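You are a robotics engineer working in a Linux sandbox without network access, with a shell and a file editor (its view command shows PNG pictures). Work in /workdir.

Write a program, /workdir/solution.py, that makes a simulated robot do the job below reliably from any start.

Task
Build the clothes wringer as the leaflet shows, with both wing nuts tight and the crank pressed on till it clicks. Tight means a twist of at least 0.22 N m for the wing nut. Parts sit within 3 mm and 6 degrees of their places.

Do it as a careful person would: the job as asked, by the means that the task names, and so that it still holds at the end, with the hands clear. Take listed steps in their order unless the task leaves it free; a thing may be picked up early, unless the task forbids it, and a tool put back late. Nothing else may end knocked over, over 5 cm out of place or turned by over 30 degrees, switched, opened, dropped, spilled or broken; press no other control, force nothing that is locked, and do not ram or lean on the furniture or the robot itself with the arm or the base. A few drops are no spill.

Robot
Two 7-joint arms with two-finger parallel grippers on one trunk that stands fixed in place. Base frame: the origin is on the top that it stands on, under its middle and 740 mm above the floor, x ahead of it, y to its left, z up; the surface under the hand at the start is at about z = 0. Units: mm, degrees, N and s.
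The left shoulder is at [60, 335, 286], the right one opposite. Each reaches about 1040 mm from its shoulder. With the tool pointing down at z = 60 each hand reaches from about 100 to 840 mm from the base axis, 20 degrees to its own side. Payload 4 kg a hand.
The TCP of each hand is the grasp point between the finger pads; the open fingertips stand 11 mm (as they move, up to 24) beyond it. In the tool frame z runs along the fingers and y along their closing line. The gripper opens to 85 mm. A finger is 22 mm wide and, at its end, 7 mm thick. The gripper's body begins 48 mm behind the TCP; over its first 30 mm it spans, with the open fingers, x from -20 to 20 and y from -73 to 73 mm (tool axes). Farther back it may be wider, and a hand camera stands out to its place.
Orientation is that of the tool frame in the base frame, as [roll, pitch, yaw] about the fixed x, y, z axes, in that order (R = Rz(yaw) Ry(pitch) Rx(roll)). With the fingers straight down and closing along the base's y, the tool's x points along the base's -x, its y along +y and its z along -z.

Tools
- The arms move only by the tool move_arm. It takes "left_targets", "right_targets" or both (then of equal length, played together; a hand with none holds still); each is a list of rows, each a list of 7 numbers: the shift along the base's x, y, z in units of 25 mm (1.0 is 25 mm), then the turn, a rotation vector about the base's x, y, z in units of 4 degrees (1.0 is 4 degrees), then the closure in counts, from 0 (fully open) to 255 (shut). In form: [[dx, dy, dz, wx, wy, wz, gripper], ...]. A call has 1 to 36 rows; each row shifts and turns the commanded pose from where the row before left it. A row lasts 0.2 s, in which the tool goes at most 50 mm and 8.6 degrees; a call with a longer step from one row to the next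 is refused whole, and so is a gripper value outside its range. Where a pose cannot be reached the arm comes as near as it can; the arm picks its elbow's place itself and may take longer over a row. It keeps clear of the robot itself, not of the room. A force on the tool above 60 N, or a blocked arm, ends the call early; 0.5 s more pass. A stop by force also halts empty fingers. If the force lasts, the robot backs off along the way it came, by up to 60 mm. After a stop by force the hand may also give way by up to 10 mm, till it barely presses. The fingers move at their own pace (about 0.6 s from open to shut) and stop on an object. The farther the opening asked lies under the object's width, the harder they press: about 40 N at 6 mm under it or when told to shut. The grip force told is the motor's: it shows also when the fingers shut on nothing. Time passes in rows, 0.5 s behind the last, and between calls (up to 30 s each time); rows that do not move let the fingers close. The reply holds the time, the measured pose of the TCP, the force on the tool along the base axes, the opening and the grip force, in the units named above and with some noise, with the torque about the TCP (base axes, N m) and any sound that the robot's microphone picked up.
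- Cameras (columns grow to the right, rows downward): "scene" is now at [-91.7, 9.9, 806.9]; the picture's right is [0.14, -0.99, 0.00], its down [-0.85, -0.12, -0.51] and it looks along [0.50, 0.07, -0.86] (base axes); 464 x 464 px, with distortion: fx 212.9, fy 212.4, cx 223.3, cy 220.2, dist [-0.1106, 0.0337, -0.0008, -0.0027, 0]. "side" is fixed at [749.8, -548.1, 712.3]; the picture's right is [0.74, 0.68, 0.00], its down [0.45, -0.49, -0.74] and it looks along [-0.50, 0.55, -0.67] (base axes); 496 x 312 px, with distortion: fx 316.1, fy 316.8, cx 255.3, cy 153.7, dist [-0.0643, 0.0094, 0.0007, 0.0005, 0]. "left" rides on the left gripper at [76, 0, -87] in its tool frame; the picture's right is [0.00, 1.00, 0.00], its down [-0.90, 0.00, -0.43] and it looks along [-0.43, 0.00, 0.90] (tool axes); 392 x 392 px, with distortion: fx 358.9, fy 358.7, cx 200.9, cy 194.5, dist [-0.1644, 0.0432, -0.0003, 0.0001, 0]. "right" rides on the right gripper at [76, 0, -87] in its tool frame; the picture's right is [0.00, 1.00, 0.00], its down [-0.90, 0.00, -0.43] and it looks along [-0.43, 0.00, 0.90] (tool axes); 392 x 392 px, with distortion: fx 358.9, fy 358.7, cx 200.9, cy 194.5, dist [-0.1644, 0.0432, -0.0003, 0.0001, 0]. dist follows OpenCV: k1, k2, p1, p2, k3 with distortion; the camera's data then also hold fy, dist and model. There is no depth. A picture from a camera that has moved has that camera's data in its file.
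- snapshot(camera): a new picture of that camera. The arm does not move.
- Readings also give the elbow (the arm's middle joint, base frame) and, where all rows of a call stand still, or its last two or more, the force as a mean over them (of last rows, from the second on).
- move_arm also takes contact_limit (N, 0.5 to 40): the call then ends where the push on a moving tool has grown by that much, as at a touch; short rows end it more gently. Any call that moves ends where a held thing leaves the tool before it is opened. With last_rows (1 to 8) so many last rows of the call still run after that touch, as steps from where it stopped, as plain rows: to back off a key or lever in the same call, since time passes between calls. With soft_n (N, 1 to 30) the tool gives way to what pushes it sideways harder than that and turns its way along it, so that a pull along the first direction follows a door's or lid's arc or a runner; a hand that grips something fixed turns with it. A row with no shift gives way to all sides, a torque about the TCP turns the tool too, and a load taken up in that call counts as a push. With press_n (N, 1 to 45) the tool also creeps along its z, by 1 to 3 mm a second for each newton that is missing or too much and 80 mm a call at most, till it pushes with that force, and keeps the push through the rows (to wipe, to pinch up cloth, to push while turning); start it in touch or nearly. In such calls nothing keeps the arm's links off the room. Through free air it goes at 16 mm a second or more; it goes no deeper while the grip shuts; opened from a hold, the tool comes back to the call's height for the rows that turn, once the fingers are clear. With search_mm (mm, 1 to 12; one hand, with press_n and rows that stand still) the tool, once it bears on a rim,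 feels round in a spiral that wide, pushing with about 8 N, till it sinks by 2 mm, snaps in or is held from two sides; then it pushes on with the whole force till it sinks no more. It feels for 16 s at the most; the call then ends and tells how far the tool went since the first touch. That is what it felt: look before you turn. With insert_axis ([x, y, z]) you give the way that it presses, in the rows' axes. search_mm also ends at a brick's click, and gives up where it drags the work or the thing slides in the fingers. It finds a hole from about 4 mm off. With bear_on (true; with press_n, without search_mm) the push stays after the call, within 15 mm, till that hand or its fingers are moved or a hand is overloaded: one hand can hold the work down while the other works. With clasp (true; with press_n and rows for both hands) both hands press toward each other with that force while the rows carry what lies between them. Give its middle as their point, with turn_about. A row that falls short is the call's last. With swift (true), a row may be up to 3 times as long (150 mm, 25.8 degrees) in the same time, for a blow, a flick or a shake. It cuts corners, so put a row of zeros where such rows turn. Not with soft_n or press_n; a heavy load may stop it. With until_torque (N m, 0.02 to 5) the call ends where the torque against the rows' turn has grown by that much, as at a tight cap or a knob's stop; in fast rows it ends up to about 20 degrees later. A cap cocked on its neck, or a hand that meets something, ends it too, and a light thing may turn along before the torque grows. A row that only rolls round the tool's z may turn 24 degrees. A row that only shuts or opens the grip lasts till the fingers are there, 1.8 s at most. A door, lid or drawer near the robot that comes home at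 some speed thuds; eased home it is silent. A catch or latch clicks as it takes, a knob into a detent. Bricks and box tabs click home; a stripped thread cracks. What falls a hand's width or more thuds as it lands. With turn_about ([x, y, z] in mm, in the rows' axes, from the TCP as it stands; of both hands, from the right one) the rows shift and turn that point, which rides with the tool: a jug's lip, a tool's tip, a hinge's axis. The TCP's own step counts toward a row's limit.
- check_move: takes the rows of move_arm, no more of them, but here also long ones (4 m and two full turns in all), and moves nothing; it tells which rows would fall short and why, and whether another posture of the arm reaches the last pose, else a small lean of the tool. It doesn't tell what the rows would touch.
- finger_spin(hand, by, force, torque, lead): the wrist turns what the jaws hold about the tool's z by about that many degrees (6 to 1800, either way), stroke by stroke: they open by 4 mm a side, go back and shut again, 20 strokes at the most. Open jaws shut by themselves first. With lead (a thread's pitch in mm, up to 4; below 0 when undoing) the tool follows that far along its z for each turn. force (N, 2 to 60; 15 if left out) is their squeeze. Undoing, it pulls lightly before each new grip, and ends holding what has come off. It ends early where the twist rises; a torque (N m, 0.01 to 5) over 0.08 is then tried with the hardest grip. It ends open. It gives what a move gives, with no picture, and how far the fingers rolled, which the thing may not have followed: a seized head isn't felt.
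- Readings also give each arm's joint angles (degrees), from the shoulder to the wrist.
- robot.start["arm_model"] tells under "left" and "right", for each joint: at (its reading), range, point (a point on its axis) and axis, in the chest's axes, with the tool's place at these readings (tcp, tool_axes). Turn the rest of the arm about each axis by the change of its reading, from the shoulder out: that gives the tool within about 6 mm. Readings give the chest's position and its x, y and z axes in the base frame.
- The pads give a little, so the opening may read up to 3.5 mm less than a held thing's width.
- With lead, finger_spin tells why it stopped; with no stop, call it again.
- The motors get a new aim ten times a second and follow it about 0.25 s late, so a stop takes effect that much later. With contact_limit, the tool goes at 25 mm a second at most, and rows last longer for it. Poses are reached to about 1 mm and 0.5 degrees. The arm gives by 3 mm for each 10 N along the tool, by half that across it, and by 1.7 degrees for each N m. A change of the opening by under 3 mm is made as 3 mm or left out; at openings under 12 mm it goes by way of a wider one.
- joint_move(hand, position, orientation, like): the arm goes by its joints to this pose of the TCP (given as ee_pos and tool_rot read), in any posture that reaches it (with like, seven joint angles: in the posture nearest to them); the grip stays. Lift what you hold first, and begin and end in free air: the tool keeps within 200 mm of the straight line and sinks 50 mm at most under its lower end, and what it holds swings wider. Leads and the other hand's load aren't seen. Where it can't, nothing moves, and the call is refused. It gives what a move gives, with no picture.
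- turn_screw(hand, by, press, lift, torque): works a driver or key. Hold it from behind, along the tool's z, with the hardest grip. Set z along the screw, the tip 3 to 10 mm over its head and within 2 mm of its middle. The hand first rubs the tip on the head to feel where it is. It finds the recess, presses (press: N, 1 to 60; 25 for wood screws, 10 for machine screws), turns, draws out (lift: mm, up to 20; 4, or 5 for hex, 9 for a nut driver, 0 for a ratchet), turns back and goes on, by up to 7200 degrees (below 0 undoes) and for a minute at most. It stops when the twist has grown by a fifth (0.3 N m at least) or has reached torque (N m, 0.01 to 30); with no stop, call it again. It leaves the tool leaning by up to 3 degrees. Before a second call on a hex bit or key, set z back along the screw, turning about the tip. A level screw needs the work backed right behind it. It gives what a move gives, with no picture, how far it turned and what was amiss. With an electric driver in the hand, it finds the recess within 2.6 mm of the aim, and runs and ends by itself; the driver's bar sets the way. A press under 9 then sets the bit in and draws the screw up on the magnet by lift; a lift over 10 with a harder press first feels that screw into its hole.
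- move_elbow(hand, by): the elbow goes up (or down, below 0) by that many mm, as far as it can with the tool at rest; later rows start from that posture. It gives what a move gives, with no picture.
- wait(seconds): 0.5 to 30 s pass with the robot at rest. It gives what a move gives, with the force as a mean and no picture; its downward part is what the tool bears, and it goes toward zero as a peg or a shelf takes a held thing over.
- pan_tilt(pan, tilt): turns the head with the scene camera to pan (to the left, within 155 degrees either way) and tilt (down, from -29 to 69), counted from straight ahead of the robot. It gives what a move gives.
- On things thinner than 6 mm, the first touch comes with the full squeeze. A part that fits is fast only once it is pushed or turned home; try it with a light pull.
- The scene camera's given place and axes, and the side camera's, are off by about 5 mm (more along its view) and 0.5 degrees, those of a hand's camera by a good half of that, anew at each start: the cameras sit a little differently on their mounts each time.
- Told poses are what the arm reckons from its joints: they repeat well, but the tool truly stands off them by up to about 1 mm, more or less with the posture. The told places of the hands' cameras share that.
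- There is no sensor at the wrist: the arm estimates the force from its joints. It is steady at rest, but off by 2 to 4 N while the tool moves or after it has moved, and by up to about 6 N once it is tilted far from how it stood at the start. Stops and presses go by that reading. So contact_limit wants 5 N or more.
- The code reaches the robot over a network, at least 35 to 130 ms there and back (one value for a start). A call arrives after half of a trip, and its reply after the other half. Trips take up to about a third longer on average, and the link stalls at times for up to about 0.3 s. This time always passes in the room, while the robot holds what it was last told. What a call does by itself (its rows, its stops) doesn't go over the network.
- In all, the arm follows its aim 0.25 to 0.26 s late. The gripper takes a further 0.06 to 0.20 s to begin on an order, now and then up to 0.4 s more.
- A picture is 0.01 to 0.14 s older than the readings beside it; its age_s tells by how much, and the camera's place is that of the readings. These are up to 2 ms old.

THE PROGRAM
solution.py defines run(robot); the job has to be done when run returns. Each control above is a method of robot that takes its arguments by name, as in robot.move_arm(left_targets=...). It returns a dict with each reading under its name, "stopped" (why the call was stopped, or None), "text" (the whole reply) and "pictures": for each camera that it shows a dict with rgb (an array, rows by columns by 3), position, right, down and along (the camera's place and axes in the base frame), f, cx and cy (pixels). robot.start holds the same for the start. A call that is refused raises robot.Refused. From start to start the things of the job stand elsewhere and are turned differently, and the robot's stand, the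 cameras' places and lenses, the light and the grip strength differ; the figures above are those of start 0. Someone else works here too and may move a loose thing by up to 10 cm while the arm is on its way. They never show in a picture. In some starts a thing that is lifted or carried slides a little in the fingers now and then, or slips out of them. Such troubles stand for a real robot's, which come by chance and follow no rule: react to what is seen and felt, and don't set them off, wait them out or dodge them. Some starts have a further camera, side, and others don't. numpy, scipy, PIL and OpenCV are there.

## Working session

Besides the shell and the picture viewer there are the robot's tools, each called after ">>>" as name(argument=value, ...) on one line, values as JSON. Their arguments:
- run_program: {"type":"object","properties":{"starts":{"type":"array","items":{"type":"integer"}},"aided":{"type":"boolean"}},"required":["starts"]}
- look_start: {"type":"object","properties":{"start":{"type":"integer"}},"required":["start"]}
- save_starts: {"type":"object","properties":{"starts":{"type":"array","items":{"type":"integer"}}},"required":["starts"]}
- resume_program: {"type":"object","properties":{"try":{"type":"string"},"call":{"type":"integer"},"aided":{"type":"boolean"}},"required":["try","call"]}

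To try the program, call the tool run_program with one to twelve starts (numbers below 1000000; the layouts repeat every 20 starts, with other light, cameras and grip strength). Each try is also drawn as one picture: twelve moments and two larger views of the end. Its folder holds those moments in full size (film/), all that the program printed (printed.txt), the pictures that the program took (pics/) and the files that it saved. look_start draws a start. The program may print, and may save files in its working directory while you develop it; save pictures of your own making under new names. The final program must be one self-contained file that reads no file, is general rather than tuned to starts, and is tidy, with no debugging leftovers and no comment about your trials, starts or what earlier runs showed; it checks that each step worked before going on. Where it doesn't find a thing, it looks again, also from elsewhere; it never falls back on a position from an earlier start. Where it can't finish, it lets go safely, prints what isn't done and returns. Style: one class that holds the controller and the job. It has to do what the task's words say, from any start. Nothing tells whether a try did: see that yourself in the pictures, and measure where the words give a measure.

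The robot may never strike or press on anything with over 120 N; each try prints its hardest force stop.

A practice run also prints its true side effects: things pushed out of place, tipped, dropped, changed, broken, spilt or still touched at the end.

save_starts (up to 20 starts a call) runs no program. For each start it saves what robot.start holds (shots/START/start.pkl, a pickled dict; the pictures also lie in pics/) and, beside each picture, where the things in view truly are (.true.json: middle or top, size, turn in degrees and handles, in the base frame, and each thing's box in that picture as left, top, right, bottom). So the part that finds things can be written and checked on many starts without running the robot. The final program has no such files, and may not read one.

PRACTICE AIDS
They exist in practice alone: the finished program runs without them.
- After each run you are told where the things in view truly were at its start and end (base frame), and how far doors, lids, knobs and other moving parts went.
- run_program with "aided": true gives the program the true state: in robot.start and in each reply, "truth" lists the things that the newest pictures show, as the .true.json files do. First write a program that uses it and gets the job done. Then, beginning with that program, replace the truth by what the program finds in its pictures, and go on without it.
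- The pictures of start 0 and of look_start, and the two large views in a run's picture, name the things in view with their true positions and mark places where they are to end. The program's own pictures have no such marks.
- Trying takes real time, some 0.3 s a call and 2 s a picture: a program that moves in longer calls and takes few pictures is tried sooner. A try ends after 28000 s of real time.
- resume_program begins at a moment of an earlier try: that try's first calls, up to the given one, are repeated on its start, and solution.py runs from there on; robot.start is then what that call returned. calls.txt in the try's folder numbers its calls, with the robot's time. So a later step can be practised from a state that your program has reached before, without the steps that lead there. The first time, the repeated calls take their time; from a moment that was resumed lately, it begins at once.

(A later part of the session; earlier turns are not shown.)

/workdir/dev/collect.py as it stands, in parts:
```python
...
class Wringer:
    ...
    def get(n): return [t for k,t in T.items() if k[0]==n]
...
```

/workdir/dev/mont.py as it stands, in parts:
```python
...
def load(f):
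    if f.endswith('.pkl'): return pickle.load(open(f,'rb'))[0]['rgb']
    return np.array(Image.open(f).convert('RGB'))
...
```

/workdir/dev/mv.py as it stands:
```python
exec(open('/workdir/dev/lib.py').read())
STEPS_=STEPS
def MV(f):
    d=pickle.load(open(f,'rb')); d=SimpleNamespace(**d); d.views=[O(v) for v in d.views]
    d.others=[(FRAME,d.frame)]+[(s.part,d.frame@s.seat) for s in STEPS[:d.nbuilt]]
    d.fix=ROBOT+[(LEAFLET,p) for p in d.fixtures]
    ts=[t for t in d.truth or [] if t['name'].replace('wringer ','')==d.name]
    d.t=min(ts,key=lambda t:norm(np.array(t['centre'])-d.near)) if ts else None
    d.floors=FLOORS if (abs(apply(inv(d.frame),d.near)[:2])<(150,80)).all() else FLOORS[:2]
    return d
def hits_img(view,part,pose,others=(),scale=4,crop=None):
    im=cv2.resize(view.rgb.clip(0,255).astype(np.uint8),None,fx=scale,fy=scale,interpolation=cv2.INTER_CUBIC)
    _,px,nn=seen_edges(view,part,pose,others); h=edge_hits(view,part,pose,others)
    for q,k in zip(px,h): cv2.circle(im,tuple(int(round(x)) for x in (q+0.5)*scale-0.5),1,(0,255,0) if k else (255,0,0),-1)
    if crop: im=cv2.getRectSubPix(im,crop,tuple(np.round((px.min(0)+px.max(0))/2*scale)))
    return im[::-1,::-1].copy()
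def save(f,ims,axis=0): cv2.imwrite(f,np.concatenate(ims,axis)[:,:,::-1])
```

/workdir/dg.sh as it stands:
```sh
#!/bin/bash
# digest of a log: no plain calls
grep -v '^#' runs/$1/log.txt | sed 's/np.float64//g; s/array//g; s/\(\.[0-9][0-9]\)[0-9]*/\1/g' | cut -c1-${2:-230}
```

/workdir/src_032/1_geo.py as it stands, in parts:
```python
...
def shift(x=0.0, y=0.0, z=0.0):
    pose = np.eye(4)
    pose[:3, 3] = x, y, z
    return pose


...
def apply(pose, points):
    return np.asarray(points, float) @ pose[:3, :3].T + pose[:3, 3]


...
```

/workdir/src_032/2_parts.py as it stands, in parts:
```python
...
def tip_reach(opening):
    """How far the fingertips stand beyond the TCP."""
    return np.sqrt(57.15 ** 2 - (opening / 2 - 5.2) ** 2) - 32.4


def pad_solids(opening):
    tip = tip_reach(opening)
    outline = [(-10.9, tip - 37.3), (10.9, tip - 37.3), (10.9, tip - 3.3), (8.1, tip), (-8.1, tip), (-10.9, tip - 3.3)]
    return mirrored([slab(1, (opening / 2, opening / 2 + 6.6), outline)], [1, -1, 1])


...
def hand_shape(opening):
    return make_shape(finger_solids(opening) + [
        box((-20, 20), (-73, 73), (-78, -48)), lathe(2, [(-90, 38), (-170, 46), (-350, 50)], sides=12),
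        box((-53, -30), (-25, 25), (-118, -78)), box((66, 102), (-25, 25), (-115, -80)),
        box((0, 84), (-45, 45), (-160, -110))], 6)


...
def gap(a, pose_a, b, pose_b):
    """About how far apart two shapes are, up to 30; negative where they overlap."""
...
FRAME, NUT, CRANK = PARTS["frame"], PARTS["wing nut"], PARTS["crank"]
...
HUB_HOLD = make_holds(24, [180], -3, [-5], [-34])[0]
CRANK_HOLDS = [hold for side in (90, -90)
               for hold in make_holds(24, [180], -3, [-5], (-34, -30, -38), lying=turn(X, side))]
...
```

```bash
cd /workdir && cat > dev/t5.py <<'EOF'
exec(open('/workdir/dev/mv.py').read())
ims=[]
for f in sys.argv[1:]:
    im=cv2.imread(f'/workdir/runs/{f}_aim.jpg')[:,:,::-1]; ims.append(cv2.resize(im[100:620,130:650],None,fx=1.15,fy=1.15,interpolation=cv2.INTER_CUBIC))
save('/workdir/pics/a.png',[np.hstack(ims[i:i+3]) for i in range(0,len(ims),3)])
EOF
ls runs/032_start87 | grep "o\(79\|80\)[0-9]_aim.jpg"; ls runs/032_start80 | grep "o82[0-9]_aim.jpg"; python3 dev/t5.py 032_start81/o798 032_start81/o802 032_start81/o806 032_start87/o798 032_start87/o802 032_start80/o826
```

```text
o794_aim.jpg
o798_aim.jpg
o802_aim.jpg
o806_aim.jpg
o823_aim.jpg
o826_aim.jpg
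```

View /workdir/pics/a.png

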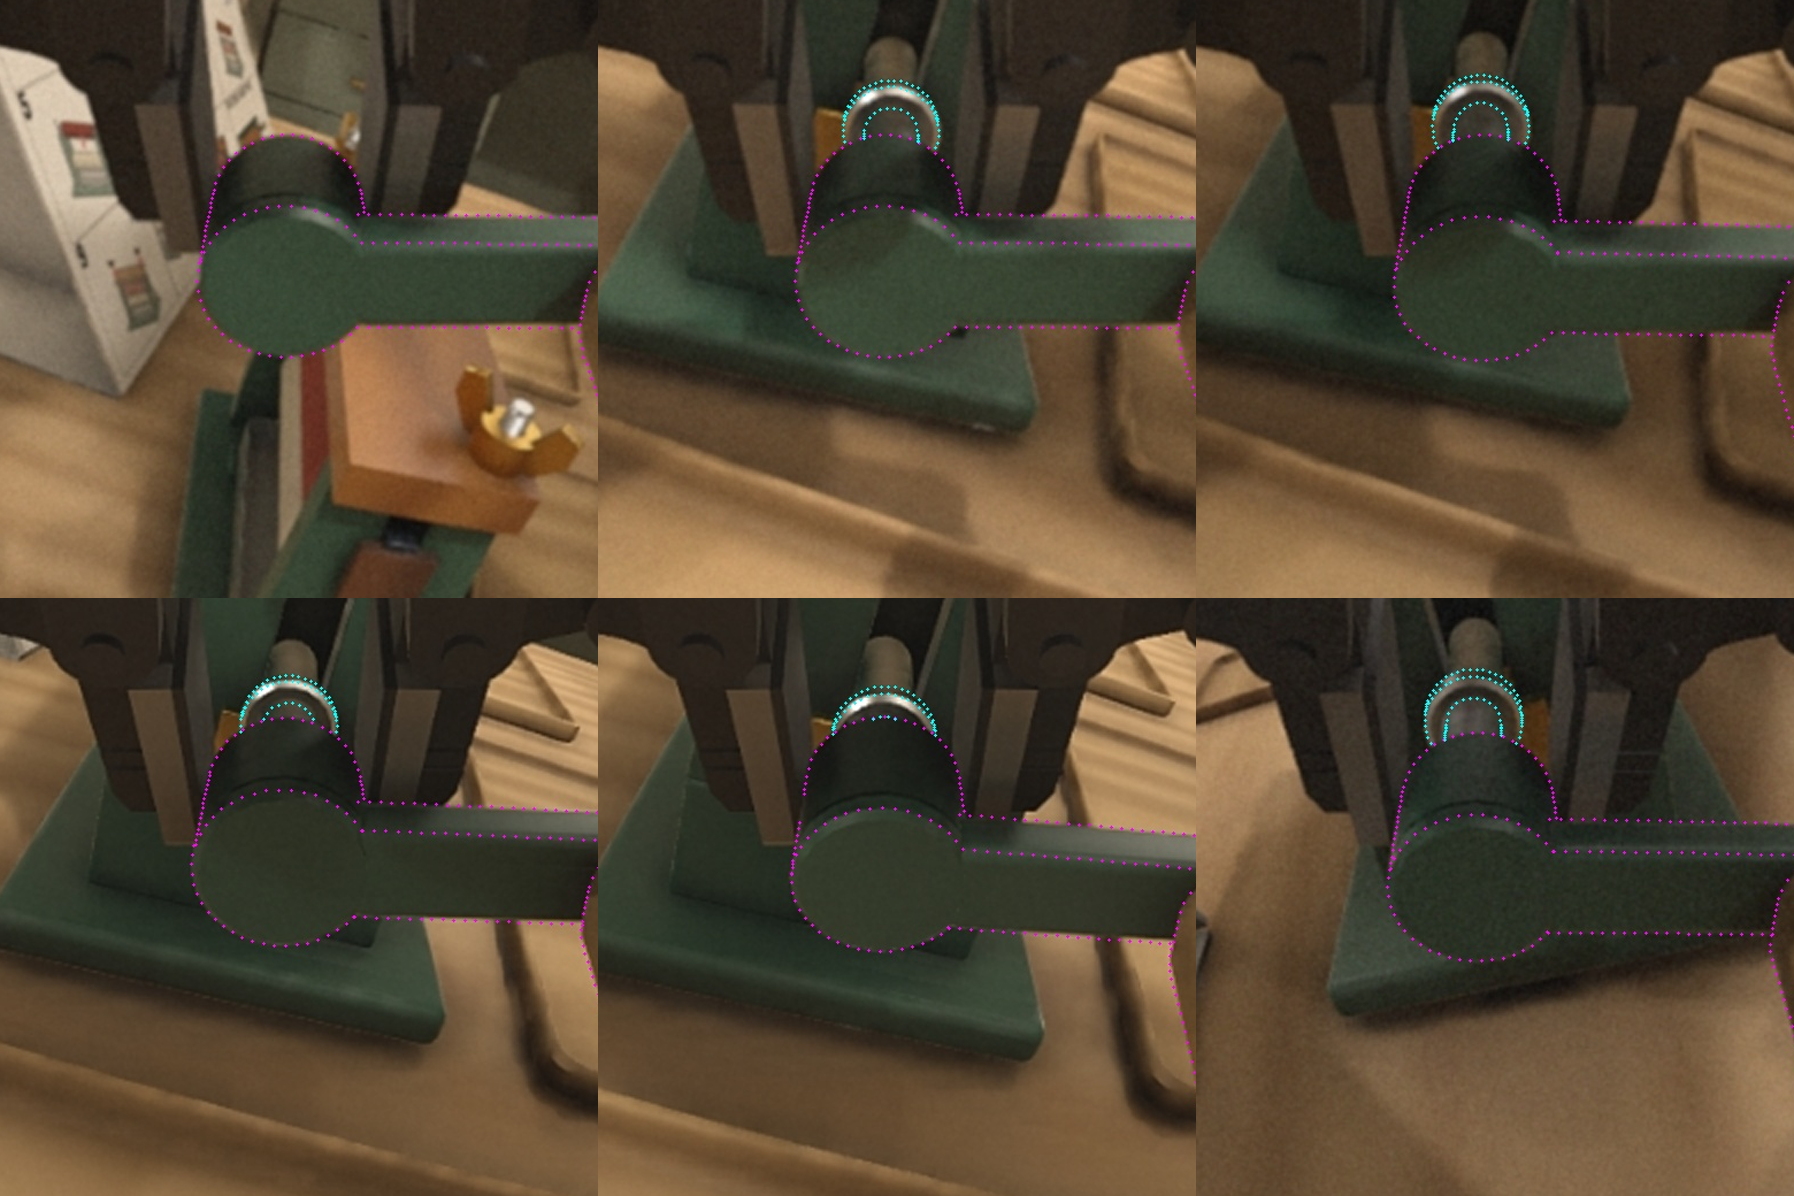

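```bash
cd /workdir && cat > dev/t6.py <<'EOF'
exec(open('/workdir/dev/mv.py').read())
h=HUB_HOLD; print(h.tool); t=tip_reach(24); print(t)
print(apply(h.tool,pad_solids(24)[0])[:6])
h=CRANK_HOLDS[0]; print(h.tool, gap(hand_shape(24),h.tool,CRANK,shift())); print(apply(h.tool,pad_solids(24)[0])[:6])
EOF
python3 dev/t6.py; for s in 80 81 83 84 86 87 89 90 92 93 96 98; do echo "== $s $(./dg.sh 032_start$s 200 | awk '/KEEP crank [0-9]/{f=1} f{print; if(/TROUBLE/) exit}' | grep "POKE\|^watch\|TROUBLE" | sed 's/POKE crank//; s/watch \(SLID \)\?[0-9. ]*TRUE \[[^]]*\] y[-0-9.]* \(t[0-9]*\).*/\1\2/; s/TROUBLE crank//' | tr '\n' ';' | cut -c1-330)"; done; grep -l "POKE crank" runs/0[23]*/log.txt | grep -v 032 | while read f; do echo $f $(grep "POKE crank" $f | head -5 | sed 's/POKE crank//'); done
```

```text
[[ 0.83 -0.   -0.56  8.61]
 [-0.   -1.    0.   -0.  ]
 [-0.56  0.   -0.83 17.18]
 [ 0.    0.    0.    1.  ]]
24.34400849428951
[[  6.82 -12.    34.02]
 [ 24.89 -12.    21.83]
 [  5.88 -12.    -6.36]
 [  1.72 -12.    -7.53]
 [-11.72 -12.     1.53]
 [-12.19 -12.     5.83]]
[[  0.83  -0.    -0.56   8.61]
 [  0.56  -0.     0.83 -17.18]
 [ -0.    -1.    -0.     0.  ]
 [  0.     0.     0.     1.  ]] 0.29999999999999893
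[[  6.82 -34.02 -12.  ]
 [ 24.89 -21.83 -12.  ]
 [  5.88   6.36 -12.  ]
 [  1.72   7.53 -12.  ]
 [-11.72  -1.53 -12.  ]
 [-12.19  -5.83 -12.  ]]
== 80 SLID t94;t91; [0. 0.] 0.84; it slipped out of the fingers;
== 81 t91;t91; [0. 0.] 19.65;SLID t94; [0. 0.] 19.78;SLID t95; [1. 0.] 18.3;t91; [-1. 0.] 17.76;t92; [0. 1.] 6.48;t92; [0. 1.] 1.15; it slipped out of the fingers;
== 83 t91;t90; [0. 0.] 17.87;SLID t94; [0. 0.] 17.2;SLID t98; [1. 0.] 17.94;t98; [-1. 0.] 16.36;SLID t99; [0. 1.] 0.87;
== 84 SLID t95;SLID t96; [0. 0.] 18.13;SLID t99; [0. 0.] 17.44;t96; [1. 0.] 2.71;
== 86 t91;t90; [0. 0.] 18.41;t92; [0. 0.] 16.96;SLID t94; [1. 0.] 18.01;t92; [-1. 0.] 17.98;t92; [0. 1.] 1.41; it slipped out of the fingers;
== 87 t91;SLID t94; [0. 0.] 8.88;SLID t97; [0. 0.] 15.28;SLID t112; [1. 0.] 14.14;SLID t102; [-1. 0.] 26.13;t93; [0. 1.] 30.64;t92; [0. -1.] 32.38;t91; [2. 0.] 34.16;t91; [-2. 0.] 34.72;t91; [1.2 1.2] 35.08;t91; [-1.2 -1.2] 35.05;t92; [1.2 -1.2] 34.36;t92; [-1.2 1.2] 35.62;t92; [0. 2.] 34.71;t92; [0. -2.] 34.96;t91; [3. 0.] 34.16;t91;
== 89 t91;t91; [0. 0.] 10.29;SLID t99; [0. 0.] 15.3;t111; [1. 0.] 13.32;SLID t111; [-1. 0.] 18.64;t102; [0. 1.] 17.38;SLID t102; [0. -1.] 20.62;SLID t94; [2. 0.] 26.46;t91; [-2. 0.] 30.37;t91; [1.2 1.2] 32.58;t91; [-1.2 -1.2] 33.42;t91; [1.2 -1.2] 31.34;t91; [-1.2 1.2] 32.95;t91; [0. 2.] 31.28;t91; [0. -2.] 31.46;t91; [3. 0.] 32.69;t9
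== 90 t91;t91; [0. 0.] 1.97; it slipped out of the fingers;
== 92 t91;t90; [0. 0.] 19.77;t92; [0. 0.] 8.94;SLID t99; [0. 0.] 12.28;t123; [1. 0.] 12.36;t123; [-1. 0.] 11.86;t122; [0. 1.] 15.94;SLID t111; [0. -1.] 11.45;t108; [2. 0.] 16.41;SLID t108; [-2. 0.] 16.81;t106; [1.2 1.2] 18.78;t106; [-1.2 -1.2] 11.25;t106; [1.2 -1.2] 16.38;t106; [-1.2 1.2] 19.04;t106; [0. 2.] 19.09;t106; [0. -2.] 16.87
== 93 t91;t91; [0. 0.] 11.26;SLID t119; [0. 0.] 12.51;t114; [1. 0.] 12.22;t114; [-1. 0.] 12.03;t112; [0. 1.] 11.93;SLID t111; [0. -1.] 10.79;t101; [2. 0.] 8.62;SLID t101; [-2. 0.] 16.44;t92; [1.2 1.2] 14.87;t92; [-1.2 -1.2] 15.87;t93; [1.2 -1.2] 17.48;t92; [-1.2 1.2] 16.38;t93; [0. 2.] 13.25;t92; [0. -2.] 15.54;t93; [3. 0.] 17.07;t93;
== 96 t91;t91; [0. 0.] 6.65;SLID t98; [0. 0.] 8.28;t92; [1. 0.] 8.47;t93; [-1. 0.] 5.61;t93; [0. 1.] 13.72;t92; [0. -1.] 10.97;SLID t116; [2. 0.] 11.2;t111; [-2. 0.] 10.94;t110; [1.2 1.2] 10.77;t109; [-1.2 -1.2] 10.62;t109; [1.2 -1.2] 10.74;t108; [-1.2 1.2] 10.96;t108; [0. 2.] 11.63;SLID t106; [0. -2.] 12.33;t104; [3. 0.] 14.38;t105; 
== 98 t91;t91; [0. 0.] 20.64;t92; [0. 0.] 18.17;SLID t98; [1. 0.] 3.0;
runs/023_start12/log.txt roller (0, 0) 0.98
runs/023_start26/log.txt roller (0, 0) 0.44
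runs/023_start3/log.txt roller (0, 0) 0.85
runs/023_start9/log.txt roller (0, 0) 0.38
runs/026_start9/log.txt [0. 0.] 10.38 [0. 0.] 10.67 [1. 0.] 9.99 [-1. 0.] 9.8 [0. 1.] 8.91
runs/027_start20/log.txt roller [0. 0.] 1.33
runs/027_start24/log.txt roller [0. 0.] 1.29
runs/027_start30/log.txt roller [0. 0.] 0.71 [0. 0.] 10.46 [0. 0.] 3.79
runs/027_start32/log.txt roller [0. 0.] 0.51
runs/027_start36/log.txt roller [0. 0.] 0.9
runs/027_start38/log.txt roller [0. 0.] 0.4
runs/027_start45/log.txt roller [0. 0.] 0.95
runs/027_start66/log.txt roller [0. 0.] 1.16
runs/030_start47/log.txt roller [0. 0.] 0.82
runs/030_start51/log.txt roller [0. 0.] 1.62
runs/030_start59/log.txt roller [0. 0.] -0.32 [0. 0.] 10.29 [0. 0.] 9.79 [1. 0.] 9.95 [-1. 0.] 16.25
runs/031_start68/log.txt roller [0. 0.] 0.67
```

```bash
cd /workdir && grep -h "inspect crank roller\|SEATED crank roller" runs/032_*/log.txt | grep TRUE | sed 's/\(\.[0-9][0-9]\)[0-9]*/\1/g' | cut -c1-170 | head -12; for s in 83 84 93 96 98; do echo == $s; grep -B3 "heard" runs/032_start$s/log.txt | grep -v "snap [lr]" | sed 's/ j \[[^]]*\]//; s/ T \[[^]]*\]//' | cut -c1-150 | grep -B3 "snap" | tail -4; done; for s in 81 86 90; do echo == $s;  awk '/KEEP crank [0-9]/{f=1} f{print; if(/TROUBLE/) exit}' runs/032_start$s/log.txt | tail -6 | sed 's/ j \[[^]]*\]//; s/ T \[[^]]*\]//' | cut -c1-130; done
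```

```text
inspect crank roller [261.64 441.88 24.2 ] 0 [-0. 0. 1.] False [0.81 0.95 1007. ] TRUE [280.0, 441.0, 24.0] y-90.0 t90 d[0.36 -0.88 -0.2 ]
SEATED crank roller 3 True 0.5 [-0.06 0.3 0.34 0.03 0.16 -0.2 ] [0.84 0.93] TRUE [403.0, 100.0, 73.0] y-94.0 t90 d[0.24 -1.2 0.91]
inspect crank roller [262.2 490.65 24.2 ] 0 [-0. -0.01 1. ] False [0.79 0.93 1007. ] TRUE [280.0, 491.0, 24.0] y-90.0 t90 d[-0.2 0.35 -0.2 ]
SEATED crank roller 3 True 0.5 [-0.12 0.26 0.41 -3.71 -0.01 0.31] [0.76 0.93] TRUE [323.0, 150.0, 73.0] y11.0 t90 d[0.35 0.42 0.32]
inspect crank roller [262. 441.24 23.7 ] 0 [0. -0. 1.] False [0.86 0.94 1009. ] TRUE [280.0, 441.0, 24.0] y-90.0 t90 d[-0. -0.24 0.3 ]
SEATED crank roller 3 True 0.4 [-0.32 0.23 -0.09 2.65 -0.06 0.2 ] [0.84 0.89] TRUE [345.0, 59.0, 73.0] y-7.0 t90 d[-0.46 -0.12 0.46]
inspect crank roller [262.61 341.14 23.3 ] 0 [-0.01 0. 1. ] False [0.81 0.89 994. ] TRUE [280.0, 341.0, 24.0] y-90.0 t90 d[-0.61 -0.14 0.69]
SEATED crank roller 3 True 0.5 [0.05 0.47 0.02 -0.48 -0.19 -0.12] [0.83 0.9 ] TRUE [345.0, -64.0, 73.0] y-7.0 t90 d[-0.55 -0.21 0.61]
inspect crank roller [263.95 440.93 23.25] 0 [-0. 0. 1.] False [0.79 0.95 994. ] TRUE [280.0, 441.0, 24.0] y-90.0 t90 d[-1.95 0.08 0.74]
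SEATED crank roller 3 True 0.9 [-0.61 0.14 -0.6 -3.85 -0.38 0.11] [0.85 0.91] TRUE [325.0, 69.0, 73.0] y5.0 t90 d[0.48 1.44 0.79]
inspect crank roller [312.02 391.03 23.46] 0 [-0. -0. 1.] False [0.81 0.95 1011. ] TRUE [330.0, 391.0, 24.0] y-90.0 t90 d[-0.02 -0.03 0.54]
SEATED crank roller 3 True 1.3 [-1.02 0.72 0.14 0.1 -0.04 0.11] [0.8 0.92] TRUE [368.0, 45.0, 73.0] y5.0 t90 d[0.56 0.01 0.39]
== 83
#877 t1888/3036 22 l {'contact_limit': 9} [364.4 170.1 91.8] [-164.1 19.5 88.3] F [0. 1. 2.5] o 23.9 32.5 stopped in row 22 (left hand): the force on 
POKE crank [0. 1.] 0.87
#878 t1890/3041 6 l [364.7 169.9 91.6] [-164. 19.2 88.4] F [-0.57 8.92 2.63] o 23.9 32.6
#879 t1892/3047 6 l [364.5 168.6 92. ] [-164.1 18.9 88.5] F [2.88 14.27 3.25] o 23.9 32.6 ['heard: snap']
== 84
#858 t1756/2860 6 l [358.4 49.6 91.6] [-179.8 21.2 85.3] F [-0.83 4.51 4.8 ] o 24.0 29.8
#859 t1758/2866 6 l [358.5 48.8 91.7] [-179.8 21. 85.5] F [-0.71 10.09 5.05] o 24.0 30.0
#860 t1760/2872 6 l [358.5 47.1 91.5] [-179.6 20.7 85.7] F [-1.85 15.06 6.27] o 24.0 29.4
#861 t1762/2876 6 l [358.1 44.3 91.4] [-179.6 20.6 85.9] F [-0.88 16. 6.12] o 24.0 29.9 ['heard: snap']
== 93
#1006 t2058/3273 5 l [421.1 254.5 92.6] [179.6 22.2 81.3] F [-0.1 -0.4 0. ] o 24.1 29.5
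#1007 t2063/3285 21 l {'contact_limit': 9} [417.5 232.8 92.9] [179.5 21.3 81.1] F [1.9 7.2 0.4] o 24.1 29.4
POKE crank [0. 0.] 1.3
#1008 t2064/3291 6 l [417.6 231.5 93.3] [179.5 21. 81.3] F [1.65 11.22 1.46] o 24.1 30.1 ['heard: snap']
== 96
#1669 t3210/5722 23 l {'contact_limit': 9} [371.3 66.5 91.5] [179.9 17.8 85.4] F [3.7 8.6 2.8] o 23.9 36.5
POKE crank [0. 1.] 1.23
#1670 t3212/5729 6 l [371.5 66. 91.3] [-179.9 17.4 85.6] F [3.16 16.02 4.32] o 23.9 36.9
#1671 t3214/5736 6 l [371.4 64.6 91.3] [-179.8 17.3 85.7] F [3.23 18.87 6.96] o 23.6 36.6 ['heard: snap']
== 98
POKE crank [1. 0.] 3.0
#872 t1808/2929 6 l [376.1 155.5 92.4] [-164.6 24.9 100.5] F [-0.84 9.73 1.72] o 24.1 32.7
#873 t1810/2936 6 l [376.3 153.4 92.3] [-164.6 24.7 100.5] F [-2.72 13.74 2.54] o 24.1 33.1
#874 t1811/2941 6 l [376.8 151.9 92.7] [-164.6 24.2 100.8] F [-4.39 20.34 3.35] o 24.1 33.1 ['heard: snap']
== 81
#825 t1754/2860 6 l [305.8 262.1 90.9] [-164.1 20.8 107.3] F [-1.98 10.14 4.84] o 24.1 29.6
#826 t1756/2865 6 l [306.2 261.4 90.9] [-164.1 20.3 107.2] F [-4.69 16.19 6.47] o 24.1 30.1
#827 t1757/2870 6 l [306.8 257.4 90.6] [-164.1 20.2 107.3] F [-4.29 18.43 2.48] o 24.1 30.0
#828 t1759/2876 6 l [307.8 253.6 90.4] [-164.1 20.6 107.4] F [-5.39 20.19 3.3 ] o 23.8 29.2
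#829 t1761/2887 6 l [308. 251.7 91.1] [-164.1 20.9 107.1] F [-7.76 21.8 6.57] o 17.6 6.2
TROUBLE crank it slipped out of the fingers
== 86
#1124 t2345/3398 6 l [321.7 185. 90.5] [-163.7 25.5 102.1] F [0.07 12.75 -1.92] o 24.0 34.7
#1125 t2347/3403 6 l [321.9 184.7 90.7] [-163.8 25.1 102.2] F [-1.33 19.3 -0.89] o 24.0 33.8
#1126 t2349/3408 6 l [322.6 181. 90.5] [-163.7 24.9 102.3] F [-1.9 20.53 -2.34] o 24.0 34.4
#1127 t2351/3413 6 l [323.2 175.8 90.5] [-163.7 25. 102.4] F [-2.93 20.31 -3.65] o 23.7 33.2
#1128 t2352/3418 6 l [322.9 174.4 91.1] [-163.6 25.1 101.9] F [-3.99 24.39 0.61] o 17.7 7.6
TROUBLE crank it slipped out of the fingers
== 90
#1072 t2196/3512 6 l [326.5 127.7 90.5] [-163.2 28.8 99.2] F [0.51 13.78 3.8 ] o 24.0 35.5
#1073 t2198/3517 6 l [326.6 126.7 90.4] [-163.3 28.5 99.3] F [0.53 19.11 4.03] o 24.0 34.9
#1074 t2200/3522 6 l [326.4 122.3 89.6] [-163.2 28.5 99.3] F [1.04 18.17 2.55] o 24.0 34.9
#1075 t2202/3526 6 l [326.6 118.3 89.5] [-163.2 28.5 99.3] F [0.44 18.42 1.68] o 23.7 33.7
#1076 t2203/3531 6 l [325.5 117. 89.6] [-163. 28.5 99.1] F [-2.82 27.4 6.9 ] o 17.6 7.6
TROUBLE crank it slipped out of the fingers
```

```bash
cd /workdir && python3 - <<'EOF'
import json,glob
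for f in sorted(glob.glob('shots/0/**/*.true.json',recursive=True))[:4]:
    d=json.load(open(f)); d=d if isinstance(d,list) else d.get('things',d)
    for t in d:
        if 'crank' in t['name'] or 'roller' in t['name'] or 'frame' in t['name']: print(f[-22:],{k:v for k,v in t.items() if k!='box'})
EOF
ls runs/004_start0 | head -30
```

```text
ics/000_left.true.json {'name': 'wringer frame', 'centre': [385.0, 101.0, 101.0], 'size': [244.0, 110.0, 202.0], 'yaw': -4.0, 'tilt': 0, 'foot_top_z': [0.0, 202.0]}
ics/000_left.true.json {'name': 'crank roller', 'centre': [280.0, 441.0, 24.0], 'size': [40.0, 40.0, 256.0], 'yaw': -90.0, 'tilt': 90, 'foot_top_z': [3.0, 45.0]}
ics/000_left.true.json {'name': 'top roller', 'centre': [265.0, 371.0, 24.0], 'size': [40.0, 40.0, 220.0], 'yaw': -90.0, 'tilt': 90, 'foot_top_z': [3.0, 45.0]}
ics/000_left.true.json {'name': 'wringer crank', 'centre': [178.0, -9.0, 17.0], 'size': [72.0, 24.0, 70.0], 'yaw': 0.0, 'tilt': 85, 'foot_top_z': [-2.0, 35.0]}
ics/000_left.true.json {'name': 'roller tray', 'centre': [280.0, 365.0, 7.0], 'size': [250.0, 280.0, 14.0], 'yaw': -90.0, 'tilt': 0, 'foot_top_z': [0.0, 14.0]}
cs/000_right.true.json {'name': 'wringer frame', 'centre': [385.0, 101.0, 101.0], 'size': [244.0, 110.0, 202.0], 'yaw': -4.0, 'tilt': 0, 'foot_top_z': [0.0, 202.0]}
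cs/000_right.true.json {'name': 'crank roller', 'centre': [280.0, 441.0, 24.0], 'size': [40.0, 40.0, 256.0], 'yaw': -90.0, 'tilt': 90, 'foot_top_z': [3.0, 45.0]}
cs/000_right.true.json {'name': 'top roller', 'centre': [265.0, 371.0, 24.0], 'size': [40.0, 40.0, 220.0], 'yaw': -90.0, 'tilt': 90, 'foot_top_z': [3.0, 45.0]}
cs/000_right.true.json {'name': 'wringer crank', 'centre': [178.0, -9.0, 17.0], 'size': [72.0, 24.0, 70.0], 'yaw': 0.0, 'tilt': 85, 'foot_top_z': [-2.0, 35.0]}
cs/000_right.true.json {'name': 'roller tray', 'centre': [280.0, 365.0, 7.0], 'size': [250.0, 280.0, 14.0], 'yaw': -90.0, 'tilt': 0, 'foot_top_z': [0.0, 14.0]}
cs/000_scene.true.json {'name': 'wringer frame', 'centre': [385.0, 101.0, 101.0], 'size': [244.0, 110.0, 202.0], 'yaw': -4.0, 'tilt': 0, 'foot_top_z': [0.0, 202.0]}
cs/000_scene.true.json {'name': 'crank roller', 'centre': [280.0, 441.0, 24.0], 'size': [40.0, 40.0, 256.0], 'yaw': -90.0, 'tilt': 90, 'foot_top_z': [3.0, 45.0]}
cs/000_scene.true.json {'name': 'top roller', 'centre': [265.0, 371.0, 24.0], 'size': [40.0, 40.0, 220.0], 'yaw': -90.0, 'tilt': 90, 'foot_top_z': [3.0, 45.0]}
cs/000_scene.true.json {'name': 'wringer crank', 'centre': [178.0, -9.0, 17.0], 'size': [72.0, 24.0, 70.0], 'yaw': 0.0, 'tilt': 85, 'foot_top_z': [-2.0, 35.0]}
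cs/000_scene.true.json {'name': 'roller tray', 'centre': [280.0, 365.0, 7.0], 'size': [250.0, 280.0, 14.0], 'yaw': -90.0, 'tilt': 0, 'foot_top_z': [0.0, 14.0]}
ics/000_side.true.json {'name': 'wringer frame', 'centre': [385.0, 101.0, 101.0], 'size': [244.0, 110.0, 202.0], 'yaw': -4.0, 'tilt': 0, 'foot_top_z': [0.0, 202.0]}
ics/000_side.true.json {'name': 'crank roller', 'centre': [280.0, 441.0, 24.0], 'size': [40.0, 40.0, 256.0], 'yaw': -90.0, 'tilt': 90, 'foot_top_z': [3.0, 45.0]}
ics/000_side.true.json {'name': 'top roller', 'centre': [265.0, 371.0, 24.0], 'size': [40.0, 40.0, 220.0], 'yaw': -90.0, 'tilt': 90, 'foot_top_z': [3.0, 45.0]}
ics/000_side.true.json {'name': 'wringer crank', 'centre': [178.0, -9.0, 17.0], 'size': [72.0, 24.0, 70.0], 'yaw': 0.0, 'tilt': 85, 'foot_top_z': [-2.0, 35.0]}
ics/000_side.true.json {'name': 'roller tray', 'centre': [280.0, 365.0, 7.0], 'size': [250.0, 280.0, 14.0], 'yaw': -90.0, 'tilt': 0, 'foot_top_z': [0.0, 14.0]}
a0.pkl
a1.pkl
a2.pkl
a3.pkl
a4.pkl
a5.pkl
a6.pkl
a7.pkl
a8.pkl
a9.pkl
b0.pkl
b1.pkl
b2.pkl
b3.pkl
b4.pkl
c0.pkl
c1.pkl
c2.pkl
c3.pkl
c4.pkl
c5.pkl
c6.pkl
c7.pkl
c8.pkl
calls.txt
d0.pkl
d1.pkl
d2.pkl
d3.pkl
d4.pkl
```

```bash
cd /workdir; ls; wc -l src/*
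```

```text
dev
dg.sh
ex.sh
lg.sh
mk.sh
pics
runs
shots
solution.py
src
src_023
src_025
src_027
src_030
src_031
src_032
src_old
start0
tab.py
    88 src/0_dev.py
   116 src/1_geo.py
   353 src/2_parts.py
   349 src/3_vis.py
   740 src/4_ctl.py
    91 src/exp1.py
    19 src/exp2.py
   109 src/exp3.py
    16 src/exp4.py
    34 src/exp5.py
     6 src/exp6.py
    23 src/exp7.py
    18 src/exp8.py
  1962 total
```

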